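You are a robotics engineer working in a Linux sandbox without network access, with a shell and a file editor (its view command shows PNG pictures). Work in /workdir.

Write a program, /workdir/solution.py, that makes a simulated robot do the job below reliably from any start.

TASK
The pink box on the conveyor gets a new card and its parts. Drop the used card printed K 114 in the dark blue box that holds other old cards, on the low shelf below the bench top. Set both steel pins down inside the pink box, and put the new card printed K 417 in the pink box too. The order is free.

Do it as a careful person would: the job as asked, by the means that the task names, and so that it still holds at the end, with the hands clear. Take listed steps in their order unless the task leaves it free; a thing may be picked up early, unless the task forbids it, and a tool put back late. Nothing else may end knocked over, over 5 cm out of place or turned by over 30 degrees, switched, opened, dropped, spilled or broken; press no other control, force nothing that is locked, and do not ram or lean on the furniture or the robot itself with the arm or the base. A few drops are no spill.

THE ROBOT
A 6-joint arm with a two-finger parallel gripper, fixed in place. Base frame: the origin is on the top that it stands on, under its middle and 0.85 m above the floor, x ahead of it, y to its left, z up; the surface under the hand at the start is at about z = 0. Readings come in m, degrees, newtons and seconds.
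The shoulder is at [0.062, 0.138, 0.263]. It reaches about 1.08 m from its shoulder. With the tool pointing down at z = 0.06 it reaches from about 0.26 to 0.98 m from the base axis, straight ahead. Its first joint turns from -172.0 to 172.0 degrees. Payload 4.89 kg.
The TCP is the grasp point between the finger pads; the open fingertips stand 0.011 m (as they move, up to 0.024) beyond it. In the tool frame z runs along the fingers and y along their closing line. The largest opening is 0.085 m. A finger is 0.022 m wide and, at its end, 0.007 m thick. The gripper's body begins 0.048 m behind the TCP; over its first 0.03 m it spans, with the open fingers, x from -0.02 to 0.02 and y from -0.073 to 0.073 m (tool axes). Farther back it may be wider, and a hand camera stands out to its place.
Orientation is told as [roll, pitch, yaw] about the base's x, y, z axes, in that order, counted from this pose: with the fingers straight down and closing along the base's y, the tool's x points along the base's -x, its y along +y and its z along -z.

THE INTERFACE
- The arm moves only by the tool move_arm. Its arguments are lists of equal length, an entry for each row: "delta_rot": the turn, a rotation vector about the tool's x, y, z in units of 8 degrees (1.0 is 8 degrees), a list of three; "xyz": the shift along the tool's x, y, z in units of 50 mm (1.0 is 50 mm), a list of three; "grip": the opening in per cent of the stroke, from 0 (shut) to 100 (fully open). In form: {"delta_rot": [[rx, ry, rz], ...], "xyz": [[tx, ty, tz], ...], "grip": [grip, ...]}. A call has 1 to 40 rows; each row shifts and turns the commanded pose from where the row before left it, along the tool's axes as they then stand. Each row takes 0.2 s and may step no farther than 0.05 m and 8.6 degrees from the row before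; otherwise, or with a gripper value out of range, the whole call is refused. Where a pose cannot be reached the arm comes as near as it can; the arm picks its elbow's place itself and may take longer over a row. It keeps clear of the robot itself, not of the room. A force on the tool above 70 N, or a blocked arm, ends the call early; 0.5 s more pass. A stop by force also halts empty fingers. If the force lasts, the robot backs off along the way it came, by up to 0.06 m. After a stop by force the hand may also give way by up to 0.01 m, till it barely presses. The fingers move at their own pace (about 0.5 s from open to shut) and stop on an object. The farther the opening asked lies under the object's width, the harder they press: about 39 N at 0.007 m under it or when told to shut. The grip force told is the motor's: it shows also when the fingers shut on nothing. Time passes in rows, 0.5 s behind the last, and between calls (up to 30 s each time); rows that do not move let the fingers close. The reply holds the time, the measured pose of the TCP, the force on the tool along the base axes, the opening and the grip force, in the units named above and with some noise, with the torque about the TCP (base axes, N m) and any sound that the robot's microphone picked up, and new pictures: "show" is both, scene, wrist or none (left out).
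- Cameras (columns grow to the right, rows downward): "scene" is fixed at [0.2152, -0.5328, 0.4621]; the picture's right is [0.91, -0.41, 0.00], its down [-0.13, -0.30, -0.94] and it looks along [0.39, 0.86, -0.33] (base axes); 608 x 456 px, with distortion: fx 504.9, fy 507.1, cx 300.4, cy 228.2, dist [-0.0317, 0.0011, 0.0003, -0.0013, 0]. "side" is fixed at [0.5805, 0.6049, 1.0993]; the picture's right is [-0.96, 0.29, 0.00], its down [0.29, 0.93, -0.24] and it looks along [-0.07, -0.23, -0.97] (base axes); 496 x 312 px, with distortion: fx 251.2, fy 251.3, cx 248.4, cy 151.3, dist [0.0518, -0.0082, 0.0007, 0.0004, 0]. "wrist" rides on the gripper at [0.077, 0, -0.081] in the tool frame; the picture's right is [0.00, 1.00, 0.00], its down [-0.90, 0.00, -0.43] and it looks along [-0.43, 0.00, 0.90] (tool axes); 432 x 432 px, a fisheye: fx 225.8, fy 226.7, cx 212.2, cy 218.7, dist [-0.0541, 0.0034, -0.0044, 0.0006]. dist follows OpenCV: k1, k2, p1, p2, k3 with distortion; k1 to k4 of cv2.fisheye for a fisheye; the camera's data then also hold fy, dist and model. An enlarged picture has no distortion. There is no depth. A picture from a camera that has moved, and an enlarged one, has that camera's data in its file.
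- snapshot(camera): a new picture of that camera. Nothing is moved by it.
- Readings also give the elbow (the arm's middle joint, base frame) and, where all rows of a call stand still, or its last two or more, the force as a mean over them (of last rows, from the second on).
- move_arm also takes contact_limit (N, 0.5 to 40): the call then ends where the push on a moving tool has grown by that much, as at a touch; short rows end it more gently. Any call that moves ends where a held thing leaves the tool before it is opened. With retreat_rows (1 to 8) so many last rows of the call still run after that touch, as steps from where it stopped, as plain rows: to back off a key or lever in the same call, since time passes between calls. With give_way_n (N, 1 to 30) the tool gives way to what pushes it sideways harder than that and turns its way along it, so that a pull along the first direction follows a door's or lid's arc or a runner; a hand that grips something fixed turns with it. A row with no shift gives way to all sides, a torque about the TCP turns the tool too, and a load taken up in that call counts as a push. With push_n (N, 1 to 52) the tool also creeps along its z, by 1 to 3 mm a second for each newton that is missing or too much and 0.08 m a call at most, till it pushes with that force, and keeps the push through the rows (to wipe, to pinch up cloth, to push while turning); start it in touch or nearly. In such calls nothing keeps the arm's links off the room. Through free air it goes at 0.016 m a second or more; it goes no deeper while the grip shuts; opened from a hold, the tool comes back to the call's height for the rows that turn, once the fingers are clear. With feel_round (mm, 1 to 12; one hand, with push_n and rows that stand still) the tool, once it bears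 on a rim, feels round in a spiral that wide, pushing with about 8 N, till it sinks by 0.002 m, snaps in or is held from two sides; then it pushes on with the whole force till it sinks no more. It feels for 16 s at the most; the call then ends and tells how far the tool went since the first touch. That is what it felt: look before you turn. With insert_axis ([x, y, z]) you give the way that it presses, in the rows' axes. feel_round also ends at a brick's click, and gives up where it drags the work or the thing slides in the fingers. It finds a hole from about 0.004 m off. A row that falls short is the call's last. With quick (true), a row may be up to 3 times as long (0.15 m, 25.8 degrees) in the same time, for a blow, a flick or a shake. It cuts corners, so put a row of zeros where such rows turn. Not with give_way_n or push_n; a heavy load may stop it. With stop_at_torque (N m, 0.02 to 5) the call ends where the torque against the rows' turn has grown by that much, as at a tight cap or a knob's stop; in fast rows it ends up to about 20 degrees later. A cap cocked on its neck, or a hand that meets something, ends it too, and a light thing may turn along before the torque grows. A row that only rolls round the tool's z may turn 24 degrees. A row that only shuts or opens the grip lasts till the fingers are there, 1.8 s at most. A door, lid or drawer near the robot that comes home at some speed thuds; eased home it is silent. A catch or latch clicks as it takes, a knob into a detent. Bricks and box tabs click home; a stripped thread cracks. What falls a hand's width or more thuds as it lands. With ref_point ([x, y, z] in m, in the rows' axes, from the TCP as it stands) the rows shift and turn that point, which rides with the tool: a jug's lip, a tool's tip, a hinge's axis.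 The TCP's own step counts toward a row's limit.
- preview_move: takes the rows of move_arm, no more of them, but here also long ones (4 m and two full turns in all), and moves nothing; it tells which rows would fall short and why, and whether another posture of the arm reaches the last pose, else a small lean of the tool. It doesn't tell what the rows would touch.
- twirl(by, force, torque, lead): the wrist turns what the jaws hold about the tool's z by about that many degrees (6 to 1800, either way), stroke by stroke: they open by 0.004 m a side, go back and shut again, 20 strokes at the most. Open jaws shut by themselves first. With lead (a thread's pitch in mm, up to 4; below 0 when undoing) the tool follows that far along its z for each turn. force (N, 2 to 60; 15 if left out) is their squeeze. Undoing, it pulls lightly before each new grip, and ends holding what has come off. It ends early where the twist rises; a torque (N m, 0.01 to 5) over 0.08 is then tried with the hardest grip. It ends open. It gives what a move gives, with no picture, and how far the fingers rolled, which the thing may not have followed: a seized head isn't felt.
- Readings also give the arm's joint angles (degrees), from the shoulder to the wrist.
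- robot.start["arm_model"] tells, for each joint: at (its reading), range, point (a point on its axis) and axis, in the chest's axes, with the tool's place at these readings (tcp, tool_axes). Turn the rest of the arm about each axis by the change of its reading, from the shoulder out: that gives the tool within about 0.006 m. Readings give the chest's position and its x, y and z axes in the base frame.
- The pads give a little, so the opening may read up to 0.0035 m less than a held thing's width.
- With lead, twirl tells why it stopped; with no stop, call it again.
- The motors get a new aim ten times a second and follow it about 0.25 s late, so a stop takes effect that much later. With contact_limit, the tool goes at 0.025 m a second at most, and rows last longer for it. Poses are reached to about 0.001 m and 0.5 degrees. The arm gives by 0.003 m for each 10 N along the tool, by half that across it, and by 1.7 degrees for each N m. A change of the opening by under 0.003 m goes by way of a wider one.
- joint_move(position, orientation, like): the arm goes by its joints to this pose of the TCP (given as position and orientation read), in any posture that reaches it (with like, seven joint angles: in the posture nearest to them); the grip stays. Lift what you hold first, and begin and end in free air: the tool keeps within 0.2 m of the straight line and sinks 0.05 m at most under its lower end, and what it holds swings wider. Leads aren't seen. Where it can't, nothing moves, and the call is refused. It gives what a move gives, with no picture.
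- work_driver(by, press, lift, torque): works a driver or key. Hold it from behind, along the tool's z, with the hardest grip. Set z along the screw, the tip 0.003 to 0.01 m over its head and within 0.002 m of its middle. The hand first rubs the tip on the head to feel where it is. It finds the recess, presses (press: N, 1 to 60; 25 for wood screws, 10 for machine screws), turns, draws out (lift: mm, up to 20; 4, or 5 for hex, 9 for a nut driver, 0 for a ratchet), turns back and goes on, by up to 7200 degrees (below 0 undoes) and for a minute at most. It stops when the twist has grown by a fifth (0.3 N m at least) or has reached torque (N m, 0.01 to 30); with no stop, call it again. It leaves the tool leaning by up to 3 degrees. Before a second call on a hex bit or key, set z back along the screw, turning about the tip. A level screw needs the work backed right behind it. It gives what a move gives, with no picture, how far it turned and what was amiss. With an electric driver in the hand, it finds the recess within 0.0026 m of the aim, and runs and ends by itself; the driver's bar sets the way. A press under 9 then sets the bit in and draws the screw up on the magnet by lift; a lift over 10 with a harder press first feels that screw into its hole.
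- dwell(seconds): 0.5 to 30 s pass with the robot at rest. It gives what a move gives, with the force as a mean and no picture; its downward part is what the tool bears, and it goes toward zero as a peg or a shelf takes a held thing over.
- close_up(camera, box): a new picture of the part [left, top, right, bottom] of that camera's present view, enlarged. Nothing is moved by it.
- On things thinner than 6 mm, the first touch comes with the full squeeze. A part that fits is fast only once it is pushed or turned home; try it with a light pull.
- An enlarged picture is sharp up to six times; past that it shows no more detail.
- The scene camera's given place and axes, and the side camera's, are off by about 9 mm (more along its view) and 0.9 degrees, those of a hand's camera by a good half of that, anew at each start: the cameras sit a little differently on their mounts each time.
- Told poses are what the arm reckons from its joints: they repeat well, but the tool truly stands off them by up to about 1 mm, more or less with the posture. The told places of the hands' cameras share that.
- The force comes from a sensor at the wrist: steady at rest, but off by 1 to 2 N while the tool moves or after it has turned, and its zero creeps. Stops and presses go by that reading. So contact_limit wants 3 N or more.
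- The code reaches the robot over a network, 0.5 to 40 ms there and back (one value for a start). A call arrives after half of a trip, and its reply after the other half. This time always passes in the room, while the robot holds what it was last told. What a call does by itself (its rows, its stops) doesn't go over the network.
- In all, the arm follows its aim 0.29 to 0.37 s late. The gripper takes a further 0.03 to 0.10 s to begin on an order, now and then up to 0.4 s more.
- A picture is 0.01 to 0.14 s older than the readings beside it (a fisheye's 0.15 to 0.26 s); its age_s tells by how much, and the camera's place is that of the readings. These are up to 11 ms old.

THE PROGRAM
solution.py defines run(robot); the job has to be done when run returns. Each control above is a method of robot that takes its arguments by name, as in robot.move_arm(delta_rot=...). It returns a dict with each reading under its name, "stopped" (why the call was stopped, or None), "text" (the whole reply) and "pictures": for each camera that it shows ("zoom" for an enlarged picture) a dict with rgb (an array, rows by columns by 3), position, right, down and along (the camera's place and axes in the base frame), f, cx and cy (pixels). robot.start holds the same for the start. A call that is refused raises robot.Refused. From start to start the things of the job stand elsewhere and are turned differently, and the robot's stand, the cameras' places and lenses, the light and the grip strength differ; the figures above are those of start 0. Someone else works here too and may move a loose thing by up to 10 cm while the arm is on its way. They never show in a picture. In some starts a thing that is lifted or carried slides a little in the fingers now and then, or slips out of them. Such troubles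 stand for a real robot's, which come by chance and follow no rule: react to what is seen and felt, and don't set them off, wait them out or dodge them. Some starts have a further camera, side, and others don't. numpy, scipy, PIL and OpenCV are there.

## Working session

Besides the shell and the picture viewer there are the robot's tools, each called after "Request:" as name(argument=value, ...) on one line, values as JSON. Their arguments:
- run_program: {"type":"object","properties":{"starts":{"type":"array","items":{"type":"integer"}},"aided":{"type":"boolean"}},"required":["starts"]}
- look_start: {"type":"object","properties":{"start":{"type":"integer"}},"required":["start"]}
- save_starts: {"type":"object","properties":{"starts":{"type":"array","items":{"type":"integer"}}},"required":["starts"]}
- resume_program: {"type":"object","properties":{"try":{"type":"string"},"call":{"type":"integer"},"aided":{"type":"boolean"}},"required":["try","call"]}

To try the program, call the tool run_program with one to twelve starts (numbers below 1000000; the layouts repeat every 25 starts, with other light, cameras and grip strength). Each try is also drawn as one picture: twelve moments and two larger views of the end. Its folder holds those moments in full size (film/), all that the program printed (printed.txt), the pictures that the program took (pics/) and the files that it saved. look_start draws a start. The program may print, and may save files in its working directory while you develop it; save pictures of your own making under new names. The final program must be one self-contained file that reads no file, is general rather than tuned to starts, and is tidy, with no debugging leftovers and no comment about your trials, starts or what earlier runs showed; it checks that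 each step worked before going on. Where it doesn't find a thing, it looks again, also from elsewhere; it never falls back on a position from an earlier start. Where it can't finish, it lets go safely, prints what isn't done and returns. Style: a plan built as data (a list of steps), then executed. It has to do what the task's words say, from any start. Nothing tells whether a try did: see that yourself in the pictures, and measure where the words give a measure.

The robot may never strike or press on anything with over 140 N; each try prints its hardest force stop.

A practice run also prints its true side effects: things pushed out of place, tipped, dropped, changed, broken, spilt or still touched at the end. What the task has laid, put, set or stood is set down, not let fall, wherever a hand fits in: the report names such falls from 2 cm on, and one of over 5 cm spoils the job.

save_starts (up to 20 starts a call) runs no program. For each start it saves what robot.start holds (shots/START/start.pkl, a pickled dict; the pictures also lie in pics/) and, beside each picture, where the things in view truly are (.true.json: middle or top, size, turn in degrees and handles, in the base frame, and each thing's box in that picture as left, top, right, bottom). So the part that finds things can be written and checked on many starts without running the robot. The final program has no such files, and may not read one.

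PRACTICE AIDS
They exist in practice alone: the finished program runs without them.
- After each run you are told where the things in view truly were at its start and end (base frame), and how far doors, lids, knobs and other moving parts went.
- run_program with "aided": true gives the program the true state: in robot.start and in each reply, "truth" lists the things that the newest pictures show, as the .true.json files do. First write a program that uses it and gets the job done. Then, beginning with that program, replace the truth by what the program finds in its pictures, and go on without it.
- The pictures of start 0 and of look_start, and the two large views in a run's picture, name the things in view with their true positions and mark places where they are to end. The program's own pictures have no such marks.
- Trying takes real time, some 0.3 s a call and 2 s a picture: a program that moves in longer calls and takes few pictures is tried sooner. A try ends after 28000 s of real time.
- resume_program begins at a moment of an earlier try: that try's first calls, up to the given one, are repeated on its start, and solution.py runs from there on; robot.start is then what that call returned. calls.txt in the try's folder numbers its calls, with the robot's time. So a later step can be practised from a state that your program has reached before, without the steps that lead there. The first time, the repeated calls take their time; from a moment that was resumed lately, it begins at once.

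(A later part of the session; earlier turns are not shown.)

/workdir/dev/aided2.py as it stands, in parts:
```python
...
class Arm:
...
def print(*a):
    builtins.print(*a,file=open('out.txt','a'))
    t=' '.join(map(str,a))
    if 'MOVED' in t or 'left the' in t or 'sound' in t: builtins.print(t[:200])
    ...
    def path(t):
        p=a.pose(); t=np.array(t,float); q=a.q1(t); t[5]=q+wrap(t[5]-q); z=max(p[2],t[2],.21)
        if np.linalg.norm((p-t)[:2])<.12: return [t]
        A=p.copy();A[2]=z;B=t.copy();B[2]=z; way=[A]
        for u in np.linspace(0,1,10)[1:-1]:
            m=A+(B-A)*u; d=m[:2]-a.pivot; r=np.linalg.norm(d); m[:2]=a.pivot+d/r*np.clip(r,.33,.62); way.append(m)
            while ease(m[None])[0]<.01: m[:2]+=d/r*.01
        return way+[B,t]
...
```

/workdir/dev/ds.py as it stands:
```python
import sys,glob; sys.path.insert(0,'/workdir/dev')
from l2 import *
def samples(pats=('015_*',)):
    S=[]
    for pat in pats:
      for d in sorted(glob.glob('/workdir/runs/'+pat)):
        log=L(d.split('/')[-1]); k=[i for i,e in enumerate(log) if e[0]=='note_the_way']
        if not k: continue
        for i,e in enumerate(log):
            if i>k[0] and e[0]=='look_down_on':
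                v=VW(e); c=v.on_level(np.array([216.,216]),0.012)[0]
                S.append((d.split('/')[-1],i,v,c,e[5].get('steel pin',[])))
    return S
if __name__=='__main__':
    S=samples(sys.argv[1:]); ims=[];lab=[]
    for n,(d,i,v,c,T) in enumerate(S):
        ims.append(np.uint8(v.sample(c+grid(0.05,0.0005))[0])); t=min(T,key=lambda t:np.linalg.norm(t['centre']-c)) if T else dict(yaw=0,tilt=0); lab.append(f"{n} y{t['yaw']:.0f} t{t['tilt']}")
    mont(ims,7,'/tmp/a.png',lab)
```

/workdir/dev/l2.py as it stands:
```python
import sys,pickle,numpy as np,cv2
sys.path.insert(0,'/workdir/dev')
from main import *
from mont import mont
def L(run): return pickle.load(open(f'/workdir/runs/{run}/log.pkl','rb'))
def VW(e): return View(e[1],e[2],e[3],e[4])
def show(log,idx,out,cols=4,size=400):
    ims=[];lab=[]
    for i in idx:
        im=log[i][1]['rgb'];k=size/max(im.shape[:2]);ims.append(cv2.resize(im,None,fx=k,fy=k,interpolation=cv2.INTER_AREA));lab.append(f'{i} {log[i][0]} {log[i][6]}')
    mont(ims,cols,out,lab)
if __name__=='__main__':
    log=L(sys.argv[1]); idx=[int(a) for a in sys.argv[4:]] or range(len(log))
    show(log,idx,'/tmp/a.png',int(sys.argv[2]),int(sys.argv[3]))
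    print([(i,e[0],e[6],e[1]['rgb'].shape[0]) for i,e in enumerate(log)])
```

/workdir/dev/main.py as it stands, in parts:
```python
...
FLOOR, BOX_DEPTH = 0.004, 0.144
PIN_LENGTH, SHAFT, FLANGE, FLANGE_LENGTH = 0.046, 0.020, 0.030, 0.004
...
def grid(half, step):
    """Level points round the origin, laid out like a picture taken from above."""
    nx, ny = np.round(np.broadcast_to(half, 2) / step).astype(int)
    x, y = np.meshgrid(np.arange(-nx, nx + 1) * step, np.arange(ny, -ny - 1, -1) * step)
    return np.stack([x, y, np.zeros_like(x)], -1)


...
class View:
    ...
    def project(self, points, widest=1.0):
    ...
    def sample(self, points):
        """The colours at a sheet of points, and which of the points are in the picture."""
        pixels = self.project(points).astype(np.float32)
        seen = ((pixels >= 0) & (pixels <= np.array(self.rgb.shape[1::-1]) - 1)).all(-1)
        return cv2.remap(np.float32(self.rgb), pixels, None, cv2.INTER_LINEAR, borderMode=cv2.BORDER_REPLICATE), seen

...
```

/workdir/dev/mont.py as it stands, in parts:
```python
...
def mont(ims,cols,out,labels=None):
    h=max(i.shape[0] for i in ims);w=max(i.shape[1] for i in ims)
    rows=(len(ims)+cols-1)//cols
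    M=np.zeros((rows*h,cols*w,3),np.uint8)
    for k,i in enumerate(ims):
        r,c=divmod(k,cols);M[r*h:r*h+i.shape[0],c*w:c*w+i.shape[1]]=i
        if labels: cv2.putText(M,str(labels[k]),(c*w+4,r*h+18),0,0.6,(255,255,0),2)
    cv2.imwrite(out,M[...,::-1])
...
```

Request:
run_program(starts=[153,154,155,160,163,165], aided=true)

```text
start 153: the program ran to its end; ended at 406 s after 215 calls; force stops 0; side effects: pin was dropped, not set down; pin was dropped, not set down; steel pin was let fall 22 cm into its place; steel pin was let fall 23 cm into its place; picture: runs/016_start153/film.png
truly, at the start (base frame, m): used card middle [0.647, -0.3, 0.125], turned -45.0 degrees; small plastic box middle [0.512, 0.047, -0.223], turned -179.0 degrees; steel pin middle [0.659, -0.568, 0.027], turned 2.0 degrees; plastic box middle [0.636, 0.354, 0.074], turned -45.0 degrees; steel pin middle [0.693, -0.606, 0.027], turned 7.0 degrees; box card middle [0.707, -0.24, 0.125], turned -45.0 degrees; right card clip middle [0.677, 0.189, 0.06], turned to -0.0 degrees (shut 0.0, open 12.0); conveyor roller middle [0.738, 0.259, -0.025], turned to 0.0 degrees (shut 0.0, open 360.0); conveyor roller middle [0.778, 0.22, -0.025], turned to 0.0 degrees (shut 0.0, open 360.0)
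truly, at the end (base frame, m): used card middle [0.504, 0.046, -0.292], turned 90.0 degrees; small plastic box middle [0.512, 0.047, -0.223], turned -179.0 degrees; steel pin middle [0.842, -0.084, -0.003], turned -18.0 degrees; plastic box middle [0.635, 0.355, 0.074], turned -45.0 degrees; steel pin middle [0.663, 0.145, 0.0], turned -45.0 degrees; box card middle [0.683, 0.405, 0.004], turned -45.0 degrees; right card clip middle [0.675, 0.19, 0.06], turned to -0.0 degrees (shut 0.0, open 12.0); conveyor roller middle [0.738, 0.259, -0.025], turned to -0.0 degrees (shut 0.0, open 360.0); conveyor roller middle [0.778, 0.22, -0.025], turned to 0.2 degrees (shut 0.0, open 360.0); conveyor roller middle [0.817, 0.18, -0.025], turned to 0.0 degrees (shut 0.0, open 360.0); conveyor roller middle [0.856, 0.142, -0.025], turned to 0.0 degrees (shut 0.0, open 360.0); conveyor roller middle [0.898, 0.099, -0.025], turned to 0.0 degrees (shut 0.0, open 360.0); conveyor roller middle [0.94, 0.057, -0.025], turned to 0.0 degrees (shut 0.0, open 360.0); conveyor roller middle [0.983, 0.015, -0.025], turned to 0.0 degrees (shut 0.0, open 360.0)
truly, parts that move: right card clip turns from 0 (shut) to 12 (open) degrees: -0 at the start, -0 to -0 on the way, -0 at the end; conveyor roller turns from 0 (shut) to 360 (open) degrees: 0 at the start, 0 to 0 on the way, -0 at the end; conveyor roller turns from 0 (shut) to 360 (open) degrees: 0 at the start, 0 to 0.2 on the way, 0.2 at the end; conveyor roller turns from 0 (shut) to 360 (open) degrees: 0 at the start, 0 to 0 on the way, 0 at the end; conveyor roller turns from 0 (shut) to 360 (open) degrees: 0 at the start, 0 to 0 on the way, 0 at the end; conveyor roller turns from 0 (shut) to 360 (open) degrees: 0 at the start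, 0 to 0 on the way, 0 at the end; conveyor roller turns from 0 (shut) to 360 (open) degrees: 0 at the start, 0 to 0 on the way, 0 at the end; conveyor roller turns from 0 (shut) to 360 (open) degrees: 0 at the start, 0 to 0 on the way, 0 at the end

start 154: the program ran to its end; ended at 481 s after 270 calls; force stops 0; side effects: pin was dropped, not set down; pin was dropped, not set down; steel pin was let fall 23 cm into its place; steel pin was let fall 14 cm into its place; picture: runs/016_start154/film.png
truly, at the start (base frame, m): used card middle [0.245, -0.57, 0.125], turned -90.0 degrees; small plastic box middle [0.364, -0.152, -0.223], turned -171.0 degrees; steel pin middle [0.089, -0.768, 0.027], turned -43.0 degrees; plastic box middle [0.7, -0.1, 0.074], turned -90.0 degrees; steel pin middle [0.086, -0.818, 0.027], turned -38.0 degrees; box card middle [0.33, -0.57, 0.125], turned -90.0 degrees; parts tray middle [0.115, -0.82, 0.018], turned -90.0 degrees; parts bin middle [0.275, -0.561, 0.063], turned -90.0 degrees
truly, at the end (base frame, m): used card middle [0.361, -0.155, -0.292], turned -82.0 degrees; small plastic box middle [0.364, -0.152, -0.223], turned -171.0 degrees; steel pin middle [0.608, -0.486, 0.003], turned -64.0 degrees; plastic box middle [0.7, -0.098, 0.074], turned -90.0 degrees; steel pin middle [0.68, -0.447, 0.005], turned 72.0 degrees; box card middle [0.768, -0.1, 0.004], turned -90.0 degrees; conveyor roller middle [0.705, -0.465, -0.025], turned to -0.3 degrees (shut 0.0, open 360.0); conveyor roller middle [0.705, -0.405, -0.025], turned to 0.5 degrees (shut 0.0, open 360.0); conveyor roller middle [0.705, -0.525, -0.025], turned to 0.6 degrees (shut 0.0, open 360.0); right card clip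 middle [0.611, -0.242, 0.06], turned to -0.0 degrees (shut 0.0, open 12.0); conveyor roller middle [0.705, -0.351, -0.025], turned to 0.5 degrees (shut 0.0, open 360.0); conveyor roller middle [0.705, -0.585, -0.025], turned to 0.0 degrees (shut 0.0, open 360.0); conveyor roller middle [0.705, -0.295, -0.025], turned to 0.1 degrees (shut 0.0, open 360.0); conveyor roller middle [0.705, -0.645, -0.025], turned to 0.0 degrees (shut 0.0, open 360.0); conveyor roller middle [0.705, -0.239, -0.025], turned to 0.0 degrees (shut 0.0, open 360.0); conveyor roller middle [0.705, -0.705, -0.025], turned to 0.0 degrees (shut 0.0, open 360.0)
truly, parts that move: right card clip turns from 0 (shut) to 12 (open) degrees: -0 at the start, -0 to -0 on the way, -0 at the end; conveyor roller turns from 0 (shut) to 360 (open) degrees: 0 at the start, 0 to 0 on the way, 0 at the end; conveyor roller turns from 0 (shut) to 360 (open) degrees: 0 at the start, 0 to 0 on the way, 0 at the end; conveyor roller turns from 0 (shut) to 360 (open) degrees: 0 at the start, 0 to 0.1 on the way, 0.1 at the end; conveyor roller turns from 0 (shut) to 360 (open) degrees: 0 at the start, 0 to 0 on the way, 0 at the end; conveyor roller turns from 0 (shut) to 360 (open) degrees: 0 at the start, 0 to 0 on the way, 0 at the end; conveyor roller turns from 0 (shut) to 360 (open) degrees: 0 at the start, 0 to 0 on the way, 0 at the end; conveyor roller turns from 0 (shut) to 360 (open) degrees: 0 at the start, 0 to 0.5 on the way, 0.5 at the end

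start 155: the program ran to its end; ended at 349 s after 200 calls; force stops 0; side effects: pin was dropped, not set down; steel pin was let fall 22 cm into its place; picture: runs/016_start155/film.png
truly, at the start (base frame, m): used card middle [0.67, 0.245, 0.125], turned 0.0 degrees; small plastic box middle [0.334, 0.418, -0.223], turned 23.0 degrees; steel pin middle [0.868, 0.163, 0.027], turned 47.0 degrees; plastic box middle [0.2, 0.7, 0.074], turned 0.0 degrees; steel pin middle [0.918, 0.16, 0.027], turned 52.0 degrees; box card middle [0.67, 0.33, 0.125], turned 0.0 degrees; right card clip middle [0.345, 0.612, 0.06], turned to -0.0 degrees (shut 0.0, open 12.0); conveyor roller middle [0.339, 0.705, -0.025], turned to 0.0 degrees (shut 0.0, open 360.0)
truly, at the end (base frame, m): used card middle [0.314, 0.4, -0.292], turned 115.0 degrees; small plastic box middle [0.334, 0.418, -0.223], turned 23.0 degrees; steel pin middle [0.468, 0.633, 0.006], turned 62.0 degrees; plastic box middle [0.198, 0.7, 0.074], turned 0.0 degrees; steel pin middle [0.595, 0.594, -0.003], turned 6.0 degrees; box card middle [0.198, 0.77, 0.004], turned 0.0 degrees; right card clip middle [0.342, 0.611, 0.06], turned to -0.0 degrees (shut 0.0, open 12.0); conveyor roller middle [0.451, 0.705, -0.025], turned to 0.1 degrees (shut 0.0, open 360.0); conveyor roller middle [0.505, 0.705, -0.025], turned to -0.0 degrees (shut 0.0, open 360.0); conveyor roller middle [0.395, 0.705, -0.025], turned to 1.8 degrees (shut 0.0, open 360.0); conveyor roller middle [0.565, 0.705, -0.025], turned to -0.4 degrees (shut 0.0, open 360.0); conveyor roller middle [0.339, 0.705, -0.025], turned to 0.0 degrees (shut 0.0, open 360.0); conveyor roller middle [0.625, 0.705, -0.025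], turned to 0.2 degrees (shut 0.0, open 360.0); conveyor roller middle [0.685, 0.705, -0.025], turned to 0.0 degrees (shut 0.0, open 360.0); conveyor roller middle [0.745, 0.705, -0.025], turned to 0.0 degrees (shut 0.0, open 360.0); conveyor roller middle [0.805, 0.705, -0.025], turned to 0.0 degrees (shut 0.0, open 360.0)
truly, parts that move: right card clip turns from 0 (shut) to 12 (open) degrees: -0 at the start, -0 to -0 on the way, -0 at the end; conveyor roller turns from 0 (shut) to 360 (open) degrees: 0 at the start, 0 to 0 on the way, 0 at the end; conveyor roller turns from 0 (shut) to 360 (open) degrees: 0 at the start, 0 to 0 on the way, 0 at the end; conveyor roller turns from 0 (shut) to 360 (open) degrees: 0 at the start, 0 to 0 on the way, 0 at the end; conveyor roller turns from 0 (shut) to 360 (open) degrees: 0 at the start, 0 to 0 on the way, 0 at the end; conveyor roller turns from 0 (shut) to 360 (open) degrees: 0 at the start, 0 to 1.8 on the way, 1.8 at the end; conveyor roller turns from 0 (shut) to 360 (open) degrees: 0 at the start, 0 to 0 on the way, 0 at the end; conveyor roller turns from 0 (shut) to 360 (open) degrees: 0 at the start, 0 to 0 on the way, 0 at the end

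start 160: the program crashed; ended at 307 s after 173 calls; force stops 0; side effects: pin was dropped, not set down; pin was dropped, not set down; steel pin was let fall 22 cm into its place; steel pin was let fall 20 cm into its place; picture: runs/016_start160/film.png
truly, at the start (base frame, m): used card middle [0.647, -0.301, 0.125], turned -45.0 degrees; small plastic box middle [0.443, 0.071, -0.223], turned 67.0 degrees; steel pin middle [0.623, -0.604, 0.027], turned 2.0 degrees; plastic box middle [0.636, 0.354, 0.074], turned -45.0 degrees; steel pin middle [0.656, -0.642, 0.027], turned 7.0 degrees; box card middle [0.707, -0.24, 0.125], turned -45.0 degrees; parts bin middle [0.662, -0.273, 0.063], turned -45.0 degrees
truly, at the end (base frame, m): used card middle [0.448, 0.067, -0.292], turned -24.0 degrees; small plastic box middle [0.443, 0.071, -0.223], turned 67.0 degrees; steel pin middle [0.844, -0.247, 0.012], turned -149.0 degrees; plastic box middle [0.636, 0.354, 0.074], turned -45.0 degrees; steel pin middle [0.729, -0.512, 0.023], turned -15.0 degrees; box card middle [0.686, 0.403, 0.004], turned -45.0 degrees; ink pad middle [0.857, -0.569, 0.006], turned -45.0 degrees; parts tray middle [0.678, -0.623, 0.018], turned -45.0 degrees; rubber stamp middle [0.865, -0.655, 0.039], turned 35.0 degrees; parts bin middle [0.658, -0.278, 0.063], turned -47.0 degrees; marker pen middle [0.784, -0.736, 0.009], turned 43.0 degrees
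truly, parts that move: right card clip turns from 0 (shut) to 12 (open) degrees: -0 at the start, -0 to -0 on the way, -0 at the end; conveyor roller turns from 0 (shut) to 360 (open) degrees: 0 at the start, 0 to 0 on the way, 0 at the end; conveyor roller turns from 0 (shut) to 360 (open) degrees: 0 at the start, 0 to 0 on the way, 0 at the end; conveyor roller turns from 0 (shut) to 360 (open) degrees: 0 at the start, 0 to 0 on the way, 0 at the end; conveyor roller turns from 0 (shut) to 360 (open) degrees: 0 at the start, 0 to 0 on the way, 0 at the end; conveyor roller turns from 0 (shut) to 360 (open) degrees: 0 at the start, 0 to 0 on the way, 0 at the end; conveyor roller turns from 0 (shut) to 360 (open) degrees: 0 at the start, 0 to 0 on the way, 0 at the end; conveyor roller turns from 0 (shut) to 360 (open) degrees: 0 at the start, 0 to 0 on the way, 0 at the end
slip 173 [0.7534, -0.4784, 0.2382] 0.0 19.7
Traceback (most recent call last):
  File "solution.py", line 1099, in run
    try: _run(_Proxy(robot))
         ~~~~^^^^^^^^^^^^^^^
  File "solution.py", line 1122, in _run
    arm.go(at_height(arm.pose,0.24))
    ~~~~~~^^^^^^^^^^^^^^^^^^^^^^^^^^
  File "solution.py", line 1088, in _go
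    return _tt(self,*way,**k)
  File "solution.py", line 606, in go
    self.check_load()
    ~~~~~~~~~~~~~~~^^
  File "solution.py", line 632, in check_load
    raise Lost("the fingers are empty")
<run_path>.Lost: the fingers are empty

start 163: the program ran to its end; ended at 397 s after 235 calls; force stops 0; side effects: none; picture: runs/016_start163/film.png
truly, at the start (base frame, m): used card middle [0.67, 0.245, 0.125], turned 0.0 degrees; small plastic box middle [0.251, 0.326, -0.223], turned 89.0 degrees; steel pin middle [0.868, 0.063, 0.027], turned 47.0 degrees; plastic box middle [0.2, 0.7, 0.074], turned 0.0 degrees; steel pin middle [0.918, 0.06, 0.027], turned 52.0 degrees; box card middle [0.67, 0.33, 0.125], turned 0.0 degrees; parts bin middle [0.661, 0.275, 0.063], turned 0.0 degrees
truly, at the end (base frame, m): used card middle [0.251, 0.325, -0.292], turned 178.0 degrees; small plastic box middle [0.251, 0.326, -0.223], turned 89.0 degrees; steel pin middle [0.434, 0.658, 0.006], turned -24.0 degrees; plastic box middle [0.2, 0.7, 0.074], turned 0.0 degrees; steel pin middle [0.918, 0.058, 0.027], turned 54.0 degrees; box card middle [0.198, 0.77, 0.004], turned -1.0 degrees; right card clip middle [0.345, 0.612, 0.06], turned to -0.0 degrees (shut 0.0, open 12.0); conveyor roller middle [0.451, 0.705, -0.025], turned to -0.0 degrees (shut 0.0, open 360.0); conveyor roller middle [0.395, 0.705, -0.025], turned to 0.0 degrees (shut 0.0, open 360.0); conveyor roller middle [0.505, 0.705, -0.025], turned to -0.0 degrees (shut 0.0, open 360.0); conveyor roller middle [0.339, 0.705, -0.025], turned to 0.0 degrees (shut 0.0, open 360.0); conveyor roller middle [0.565, 0.705, -0.025], turned to -0.2 degrees (shut 0.0, open 360.0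); conveyor roller middle [0.625, 0.705, -0.025], turned to 0.0 degrees (shut 0.0, open 360.0); conveyor roller middle [0.685, 0.705, -0.025], turned to 0.0 degrees (shut 0.0, open 360.0); conveyor roller middle [0.745, 0.705, -0.025], turned to 0.0 degrees (shut 0.0, open 360.0)
truly, parts that move: right card clip turns from 0 (shut) to 12 (open) degrees: -0 at the start, -0 to -0 on the way, -0 at the end; conveyor roller turns from 0 (shut) to 360 (open) degrees: 0 at the start, 0 to 0 on the way, 0 at the end; conveyor roller turns from 0 (shut) to 360 (open) degrees: 0 at the start, 0 to 0 on the way, 0 at the end; conveyor roller turns from 0 (shut) to 360 (open) degrees: 0 at the start, 0 to 0 on the way, 0 at the end; conveyor roller turns from 0 (shut) to 360 (open) degrees: 0 at the start, 0 to 0 on the way, 0 at the end; conveyor roller turns from 0 (shut) to 360 (open) degrees: 0 at the start, 0 to 0 on the way, 0 at the end; conveyor roller turns from 0 (shut) to 360 (open) degrees: 0 at the start, 0 to 0 on the way, 0 at the end; conveyor roller turns from 0 (shut) to 360 (open) degrees: 0 at the start, 0 to 0 on the way, -0 at the end
slip 96 [0.8681, 0.0627, 0.0946] 0.0 25.5
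slip 141 [0.7219, 0.4151, 0.248] 0.0 26.0

start 165: the program ran to its end; ended at 323 s after 177 calls; force stops 0; side effects: pin was dropped, not set down; pin was dropped, not set down; steel pin was let fall 23 cm into its place; steel pin was let fall 21 cm into its place; picture: runs/016_start165/film.png
truly, at the start (base frame, m): used card middle [0.67, 0.245, 0.125], turned 0.0 degrees; small plastic box middle [0.293, 0.381, -0.223], turned 103.0 degrees; steel pin middle [0.868, 0.074, 0.027], turned 47.0 degrees; plastic box middle [0.2, 0.7, 0.074], turned 0.0 degrees; steel pin middle [0.918, 0.071, 0.027], turned 52.0 degrees; box card middle [0.67, 0.33, 0.125], turned 0.0 degrees
truly, at the end (base frame, m): used card middle [0.298, 0.363, -0.292], turned 10.0 degrees; small plastic box middle [0.293, 0.381, -0.223], turned 103.0 degrees; steel pin middle [0.586, 0.598, 0.003], turned 20.0 degrees; plastic box middle [0.198, 0.7, 0.074], turned 0.0 degrees; steel pin middle [0.391, 0.532, 0.009], turned 101.0 degrees; box card middle [0.2, 0.768, 0.004], turned -1.0 degrees; right card clip middle [0.343, 0.611, 0.06], turned to -0.0 degrees (shut 0.0, open 12.0); conveyor roller middle [0.395, 0.705, -0.025], turned to -0.7 degrees (shut 0.0, open 360.0); conveyor roller middle [0.339, 0.705, -0.025], turned to -0.0 degrees (shut 0.0, open 360.0); conveyor roller middle [0.451, 0.705, -0.025], turned to 0.0 degrees (shut 0.0, open 360.0); conveyor roller middle [0.505, 0.705, -0.025], turned to -2.1 degrees (shut 0.0, open 360.0); conveyor roller middle [0.565, 0.705, -0.025], turned to 2.0 degrees (shut 0.0, open 360.0); conveyor roller middle [0.625, 0.705, -0.025], turned to -0.0 degrees (shut 0.0, open 360.0); parts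 bin middle [0.661, 0.275, 0.063], turned 0.0 degrees; conveyor roller middle [0.685, 0.705, -0.025], turned to 0.0 degrees (shut 0.0, open 360.0)
truly, parts that move: right card clip turns from 0 (shut) to 12 (open) degrees: -0 at the start, -0 to -0 on the way, -0 at the end; conveyor roller turns from 0 (shut) to 360 (open) degrees: 0 at the start, 0 to 0 on the way, 0 at the end; conveyor roller turns from 0 (shut) to 360 (open) degrees: 0 at the start, 0 to 0 on the way, 0 at the end; conveyor roller turns from 0 (shut) to 360 (open) degrees: 0 at the start, 0 to 0 on the way, -0 at the end; conveyor roller turns from 0 (shut) to 360 (open) degrees: 0 at the start, -0.7 to 0 on the way, -0.7 at the end; conveyor roller turns from 0 (shut) to 360 (open) degrees: 0 at the start, 0 to 0 on the way, 0 at the end; conveyor roller turns from 0 (shut) to 360 (open) degrees: 0 at the start, 0 to 0 on the way, 0 at the end; conveyor roller turns from 0 (shut) to 360 (open) degrees: 0 at the start, 0 to 0 on the way, 0 at the end
```

```bash
cd /workdir && for d in runs/016_*; do echo == $d; grep -E "FELL|FAIL|NOWAY|take" $d/out.txt | tail -n +4| sed -E 's/take [0-9]+ [0-9.]+ \[[^,]*,[^,]*,([^,]*),.*\]/take \1/; s/FELL from \[[^]]*\]//' | tr -d ' ' | cut -c1-110; done; python dev/ds.py '016_*'
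```

```text
== runs/016_start153
[([0.453,-0.166,-0.003],-22.0,101),([0.712,-0.645,0.027],7.0,0)]
PICKFAILthefingersdonotgetroundthepin
take0.04470.019736.2
[([0.453,-0.168,-0.003],-18.0,102),([0.671,-0.466,0.013],-82.0,97)]
take0.02220.045935.9
[([0.453,-0.168,-0.003],-18.0,102),([0.165,-0.129,0.0],-45.0,100)]
PICKFAILthefingersdonotgetroundthepin
== runs/016_start154
[([0.673,-0.578,0.017],-105.0,97),([0.72,-0.608,0.027],-38.0,0)]
take0.02460.048826.8
[([0.502,-0.292,0.023],-32.0,0),([0.72,-0.608,0.027],-38.0,0)]
take0.04160.0227.4
[([0.386,-0.09,0.003],-67.0,50),([0.72,-0.608,0.027],-38.0,0)]
take0.02360.019627.5
PICKFAILthefingersdidnotcloseonapin
take0.04470.019627.7
[([0.386,-0.089,0.003],-67.0,51),([0.339,-0.081,0.011],166.0,93)]
take0.02040.019627.9
[([0.386,-0.088,0.003],-64.0,56),([0.343,-0.018,0.003],67.0,51)]
take0.02320.0227.5
PICKFAILthefingersdidnotcloseonapin
== runs/016_start155
[([0.667,-0.537,0.027],47.0,0),([0.395,-0.106,-0.003],6.0,101)]
take0.01530.049243.7
PICKFAILthefingersdidnotcloseonapin
take0.04530.019243.9
[([0.668,-0.539,0.027],37.0,0),([0.395,-0.106,-0.003],6.0,101)]
take0.04520.019643.5
[([0.268,-0.068,0.006],62.0,58),([0.395,-0.106,-0.003],6.0,101)]
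take0.02080.050838.9
PICKFAILthefingersdidnotcloseonapin
== runs/016_start160
[([0.573,-0.276,0.012],-149.0,97),([0.72,-0.688,0.027],7.0,0)]
PICKFAILthefingersdonotgetroundthepin
take0.0450.019631.1
[([0.573,-0.276,0.012],-149.0,97),([0.673,-0.505,0.013],-32.0,97)]
take0.02120.046730.7
== runs/016_start163
PICKFAILthefingersareempty
take0.05370.0232.1
[([0.631,-0.475,0.013],17.0,97),([0.722,-0.639,0.027],54.0,0)]
take0.02190.048831.5
[([0.574,-0.374,0.013],-12.0,97),([0.722,-0.639,0.027],54.0,0)]
take0.02180.048831.4
[([0.586,-0.374,0.013],-24.0,97),([0.722,-0.639,0.027],54.0,0)]
take0.02240.04631.9
[([0.236,-0.04,0.006],-29.0,116),([0.722,-0.639,0.027],54.0,0)]
take0.02120.051528.9
PICKFAILthefingersdidnotcloseonapin
== runs/016_start165
[([0.387,-0.098,0.003],13.0,50),([0.723,-0.62,0.027],52.0,0)]
take0.02340.0222.9
PICKFAILthefingersdidnotcloseonapin
take0.04550.019622.7
[([0.387,-0.096,0.003],20.0,51),([0.192,-0.164,0.009],101.0,94)]
PICKFAILthefingersdonotgetroundthepin
```

View /tmp/a.png

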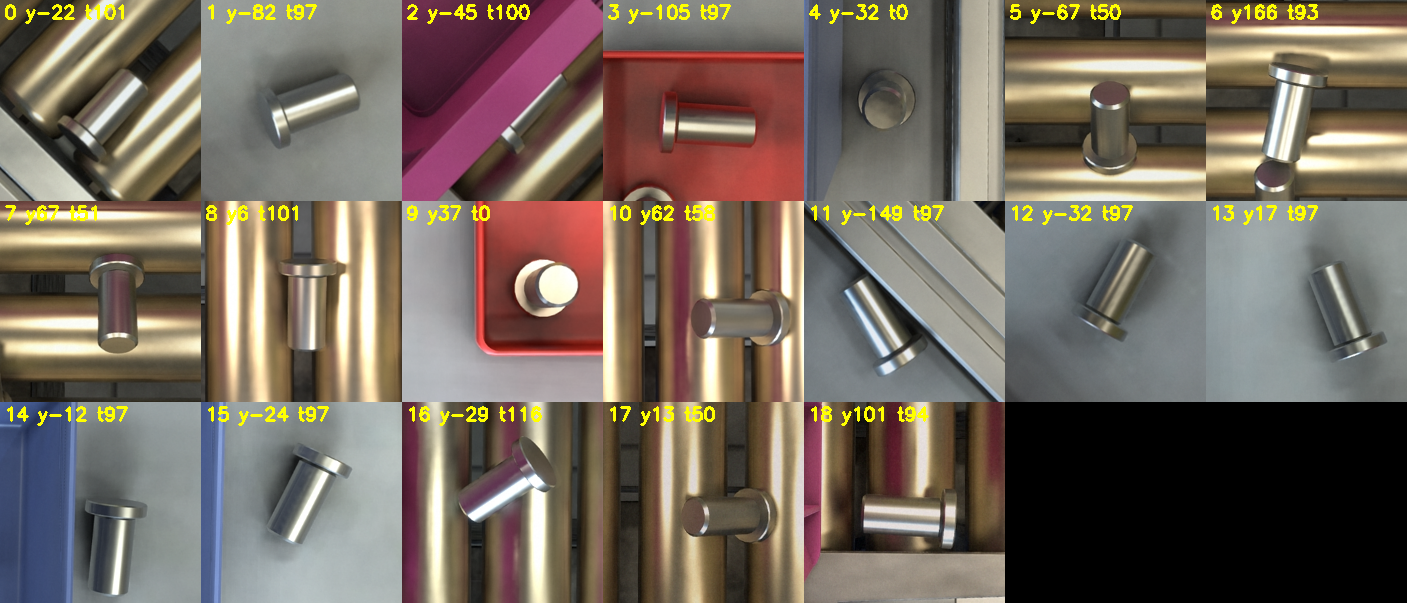

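```bash
cd /workdir && cat > dev/pp.py <<'E'
from main import *

def pin_shapes(upright_only):
    """What a pin shows from above: its heading and parts, each a height, points and normals as complex numbers."""
    arc = np.exp(1j * np.linspace(-1.3, 1.3, 14))
    yield None, [(z, side * arc * width / 2, arc) for side in (-1, 1)
                 for z, width in ((FLOOR + PIN_LENGTH, SHAFT - 0.001), (FLOOR + FLANGE_LENGTH, FLANGE))]
    for tilt in np.radians([] if upright_only else [45, 55, 67, 80]):
        half = np.sin(tilt) * PIN_LENGTH / 2
        oval, normals = np.cos(tilt) * arc.real + 1j * arc.imag, arc.real + 1j * np.cos(tilt) * arc.imag
        parts = [(half + oval * SHAFT / 2, normals), (-half - oval * FLANGE / 2, normals)]
        parts += [(half * np.linspace(-0.4, 0.9, 14) + side * SHAFT / 2, np.full(14, side)) for side in (-1j, 1j)]
        parts += [(np.add.outer([-0.5j * FLANGE, 0.5j * FLANGE], np.linspace(0.001, 0.003, 3) - half).ravel(), np.full(6, 1j))]
        for heading in range(0, 360, 6):
            turn = np.exp(1j * np.radians(heading))
            yield heading, [(0.012, turn * points, turn * normals) for points, normals in parts]


def edge_directions(view, points, EPS=1.0):
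    """The doubled angle of the edge at each point as a complex number, of size 1 where the edge is plain."""
    rgb, seen = view.sample(points)
    down, right = np.gradient(cv2.GaussianBlur(np.log(rgb + 20), (0, 0), 1.2), axis=(0, 1))
    doubled = (right - 1j * down) ** 2
    strength = np.abs(doubled).sum(-1)
    return seen * doubled.sum(-1) / (strength + P[1]*cv2.GaussianBlur(strength, (0, 0), 5) + P[0])

P=[0.001,0.3]
def spot_pins(view, centre, half, upright_only=False, least=0.2, step=0.0006):
    pad = round(0.032 / step)
    sheet = grid(half + pad * step, step) + np.r_[centre[:2], 0]
    fields = {z: edge_directions(view, sheet + [0, 0, z]) for z in (0.012, FLOOR + FLANGE_LENGTH, FLOOR + PIN_LENGTH)}
    size = len(sheet) - 2 * pad
    headings, scores = [], []
    for heading, parts in pin_shapes(upright_only):
        fits = []
        for z, points, normals in parts:
            cells = np.round(np.c_[-points.imag, points.real] / step).astype(int) + pad
            fits.append(sum((fields[z][i:i + size, j:j + size] * complex(normal.conjugate() / normal)).real
                            for (i, j), normal in zip(cells, normals)) / len(points))
        headings.append(heading)
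        scores.append((np.mean(fits, 0) + np.min(fits, 0)) / 2)
    best, shape = np.max(scores, 0), np.argmax(scores, 0)
    peaks = (best == ndimage.maximum_filter(best, round(0.04 / step))) & (best > least)
    return [(best[i, j], sheet[i + pad, j + pad], headings[shape[i, j]]) for i, j in sorted(np.argwhere(peaks), key=lambda c: -best[tuple(c)])]
E
cat > /tmp/t.py <<'E'
import sys,time; sys.path.insert(0,'dev')
from ds import *; import pp
from multiprocessing import Pool
S=samples(('015_*','016_*'))
def f(n):
    d,i,v,c,T=S[n]; t=min(T,key=lambda t:np.linalg.norm(t['centre']-c)); t0=time.time()
    r=pp.spot_pins(v,c,0.04,least=0.05)
    return (n,t['tilt'],round((t['yaw']+90)%180),[(round(float(s),2),round(np.linalg.norm((p-t['centre'])[:2])*1e3),h) for s,p,h in r[:2]],round(time.time()-t0,1))
with Pool(4) as p:
    for r in p.map(f,range(len(S))): print(*r)
E
python /tmp/t.py
```

```text
0 97 129 [(0.52, 2, 132), (0.26, 48, 0)] 1.4
1 97 129 [(0.43, 2, 306), (0.29, 44, 186)] 0.9
2 0 77 [(0.62, 1, None), (0.23, 42, 306)] 1.4
3 0 97 [(0.61, 1, None), (0.26, 33, 324)] 0.8
4 0 76 [(0.64, 0, None), (0.13, 46, 318)] 1.5
5 97 30 [(0.4, 2, 42)] 0.9
6 55 2 [(0.29, 53, 36), (0.28, 46, 36)] 1.4
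7 101 68 [(0.37, 4, 60), (0.3, 43, 36)] 0.8
8 97 8 [(0.51, 2, 18), (0.1, 58, 144)] 1.2
9 100 45 [(0.28, 33, 222), (0.27, 46, 222)] 1.3
10 97 165 [(0.44, 2, 348), (0.24, 35, 90)] 1.3
11 0 58 [(0.5, 2, None), (0.27, 61, 270)] 1.1
12 50 23 [(0.25, 53, 12), (0.24, 3, 288)] 1.2
13 93 76 [(0.33, 2, 258), (0.27, 31, 162)] 1.3
14 51 157 [(0.41, 39, 186), (0.35, 4, 276)] 1.3
15 101 96 [(0.4, 4, 96), (0.19, 45, 276)] 1.3
16 0 127 [(0.57, 2, None)] 1.3
17 58 152 [(0.26, 20, None), (0.24, 2, 186)] 1.2
18 97 121 [(0.39, 4, 120), (0.24, 68, 312)] 1.2
19 97 58 [(0.39, 1, 234), (0.14, 60, 306)] 1.2
20 97 107 [(0.42, 1, 114)] 1.2
21 97 78 [(0.5, 1, 264), (0.22, 50, 270)] 1.2
22 97 66 [(0.41, 8, 264), (0.19, 47, 264)] 1.3
23 116 61 [(0.26, 3, 222), (0.23, 50, 276)] 1.2
24 50 103 [(0.29, 3, 0), (0.28, 34, 270)] 0.7
25 94 11 [(0.36, 12, 174), (0.3, 35, 84)] 0.6
```

```bash
cd /workdir && python - <<'E'
s=open('dev/pp.py').read()
i=s.index("    for tilt in np"); j=s.index("        for heading in range")
s=s[:i]+'''    across = np.linspace(-0.92, 0.92, 14)
    arc = np.sqrt(1 - across ** 2) + 1j * across
    for tilt in np.radians([] if upright_only else [42, 52, 62, 78, 98, 110, 122]):
        half, squash = np.sin(tilt) * PIN_LENGTH / 2, abs(np.cos(tilt))
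        oval, normals = squash * arc.real + 1j * across, arc.real + 1j * squash * across
        inner = half - oval * (SHAFT / 2 - 0.001) if tilt < 1.2 else FLANGE_LENGTH - half + oval * FLANGE / 2
        parts = [(points, normals) for points in (half + oval * (SHAFT / 2 - 0.0005), -half - oval * FLANGE / 2, inner)]
        parts += [(half * np.linspace(-0.4, 0.9, 14) + side * SHAFT / 2, np.full(14, side)) for side in (-1j, 1j)]
'''+s[j:]
s=s.replace("(0, 0), 1.2)","(0, 0), P[2])").replace("P=[0.001,0.3]","P=[0.001,0.3,1.2,0.5,0.0]")
s=s.replace("(np.mean(fits, 0) + np.min(fits, 0)) / 2","(1-P[3])*np.mean(fits, 0) + P[3]*np.min(fits, 0)")
s=s.replace("    return seen * doubled.sum(-1) / (strength + P[1]*cv2.GaussianBlur(strength, (0, 0), 5) + P[0])","    f=seen * doubled.sum(-1) / (strength + P[1]*cv2.GaussianBlur(strength, (0, 0), 5) + P[0])\n    return f-P[4]*ndimage.uniform_filter(f,81)")
s=s.replace("0.012","0.008")
open('dev/pp.py','w').write(s)
E
cat > /tmp/t.py <<'E'
import sys,time; sys.path.insert(0,'dev')
from ds import *; import pp
cv2.setNumThreads(1)
from multiprocessing import Pool
S=samples(('015_*','016_*'))
def f(a):
    n,P=a; pp.P[:]=P
    d,i,v,c,T=S[n]; t=min(T,key=lambda t:np.linalg.norm(t['centre']-c))
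    r=pp.spot_pins(v,c,0.04,least=0.0); e=[np.linalg.norm((p-t['centre'])[:2]) for s,p,h in r]
    return max([x[0] for x,k in zip(r,e) if k<0.007],default=0),max([x[0] for x,k in zip(r,e) if k>=0.007 and all(np.linalg.norm((x[1]-u['centre'])[:2])>0.007 for u in T)],default=0)
import os; print(os.cpu_count())
with Pool(4) as p:
  for P in ([0.001,0.3,1.2,0.5,0],[0.001,0.3,1.2,0.0,0],[0.001,0.3,1.2,0.3,0.5],[0.0002,0.3,1.2,0.3,0.5],[0.0002,0.1,1.5,0.3,0.5],[0.0002,1,1.0,0.3,0.5],[0.0002,0.3,0.8,0.3,0.5],[0.0002,0.3,1.2,0.3,0.0]):
    r=np.array(p.map(f,[(n,P) for n in range(len(S)) if n not in (6,9)])); print(P,np.sort(r[:,0])[:5].round(2),np.sort(r[:,1])[-4:].round(2),np.sort(r[:,0]-r[:,1])[:5].round(2))
E
python /tmp/t.py
cat > /tmp/t2.py <<'E'
import sys,time,glob; sys.path.insert(0,'dev')
from ds import *
ims=[];lab=[]
for d in ['016_start153','016_start163','016_start165','015_start150']:
    log=L(d); k=[i for i,e in enumerate(log) if e[0]=='note_the_way']; r=[i for i,e in enumerate(log) if e[0]=='_run'][-4:]
    for a,b in zip(k,r):
        A,B=[np.log(cv2.GaussianBlur(np.float32(log[x][1]['rgb']),(0,0),1.2)+20) for x in (a,b)]
        D=B-A; m=np.median(D[80:300,80:350].reshape(-1,3),0); D=np.abs(D-m).mean(-1)
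        im=np.uint8(np.clip(D*600,0,255))[...,None].repeat(3,2)
        for t in log[b][5].get('steel pin',[]): cv2.circle(im,tuple(int(x) for x in VW(log[b]).project(t['centre'])),20,(255,0,0))
        ims.append(im[:330,30:400]); lab.append(str(m.round(2)))
mont(ims,4,'/tmp/a.png',lab)
E
python /tmp/t2.py
```

```text
2
[0.001, 0.3, 1.2, 0.5, 0] [0.34 0.34 0.35 0.35 0.36] [0.23 0.25 0.25 0.26] [0.11 0.11 0.17 0.18 0.2 ]
[0.001, 0.3, 1.2, 0.0, 0] [0.   0.   0.   0.   0.48] [0.49 0.5  0.52 0.53] [-0.52 -0.5  -0.49 -0.47 -0.04]
[0.001, 0.3, 1.2, 0.3, 0.5] [0.36 0.38 0.38 0.38 0.4 ] [0.3  0.31 0.33 0.39] [-0.    0.06  0.1   0.12  0.14]
[0.0002, 0.3, 1.2, 0.3, 0.5] [0.37 0.39 0.39 0.4  0.41] [0.36 0.39 0.39 0.43] [0.   0.06 0.1  0.14 0.15]
[0.0002, 0.1, 1.5, 0.3, 0.5] [0.43 0.45 0.46 0.46 0.46] [0.42 0.44 0.46 0.49] [0.03 0.07 0.1  0.12 0.15]
[0.0002, 1, 1.0, 0.3, 0.5] [0.   0.   0.25 0.27 0.28] [0.29 0.29 0.32 0.32] [-0.32 -0.29 -0.06 -0.03  0.07]
[0.0002, 0.3, 0.8, 0.3, 0.5] [0.   0.36 0.38 0.38 0.39] [0.37 0.38 0.39 0.44] [-0.44 -0.01  0.    0.1   0.11]
[0.0002, 0.3, 1.2, 0.3, 0.0] [0.   0.4  0.4  0.41 0.42] [0.36 0.4  0.4  0.45] [-0.4   0.06  0.13  0.16  0.19]
```

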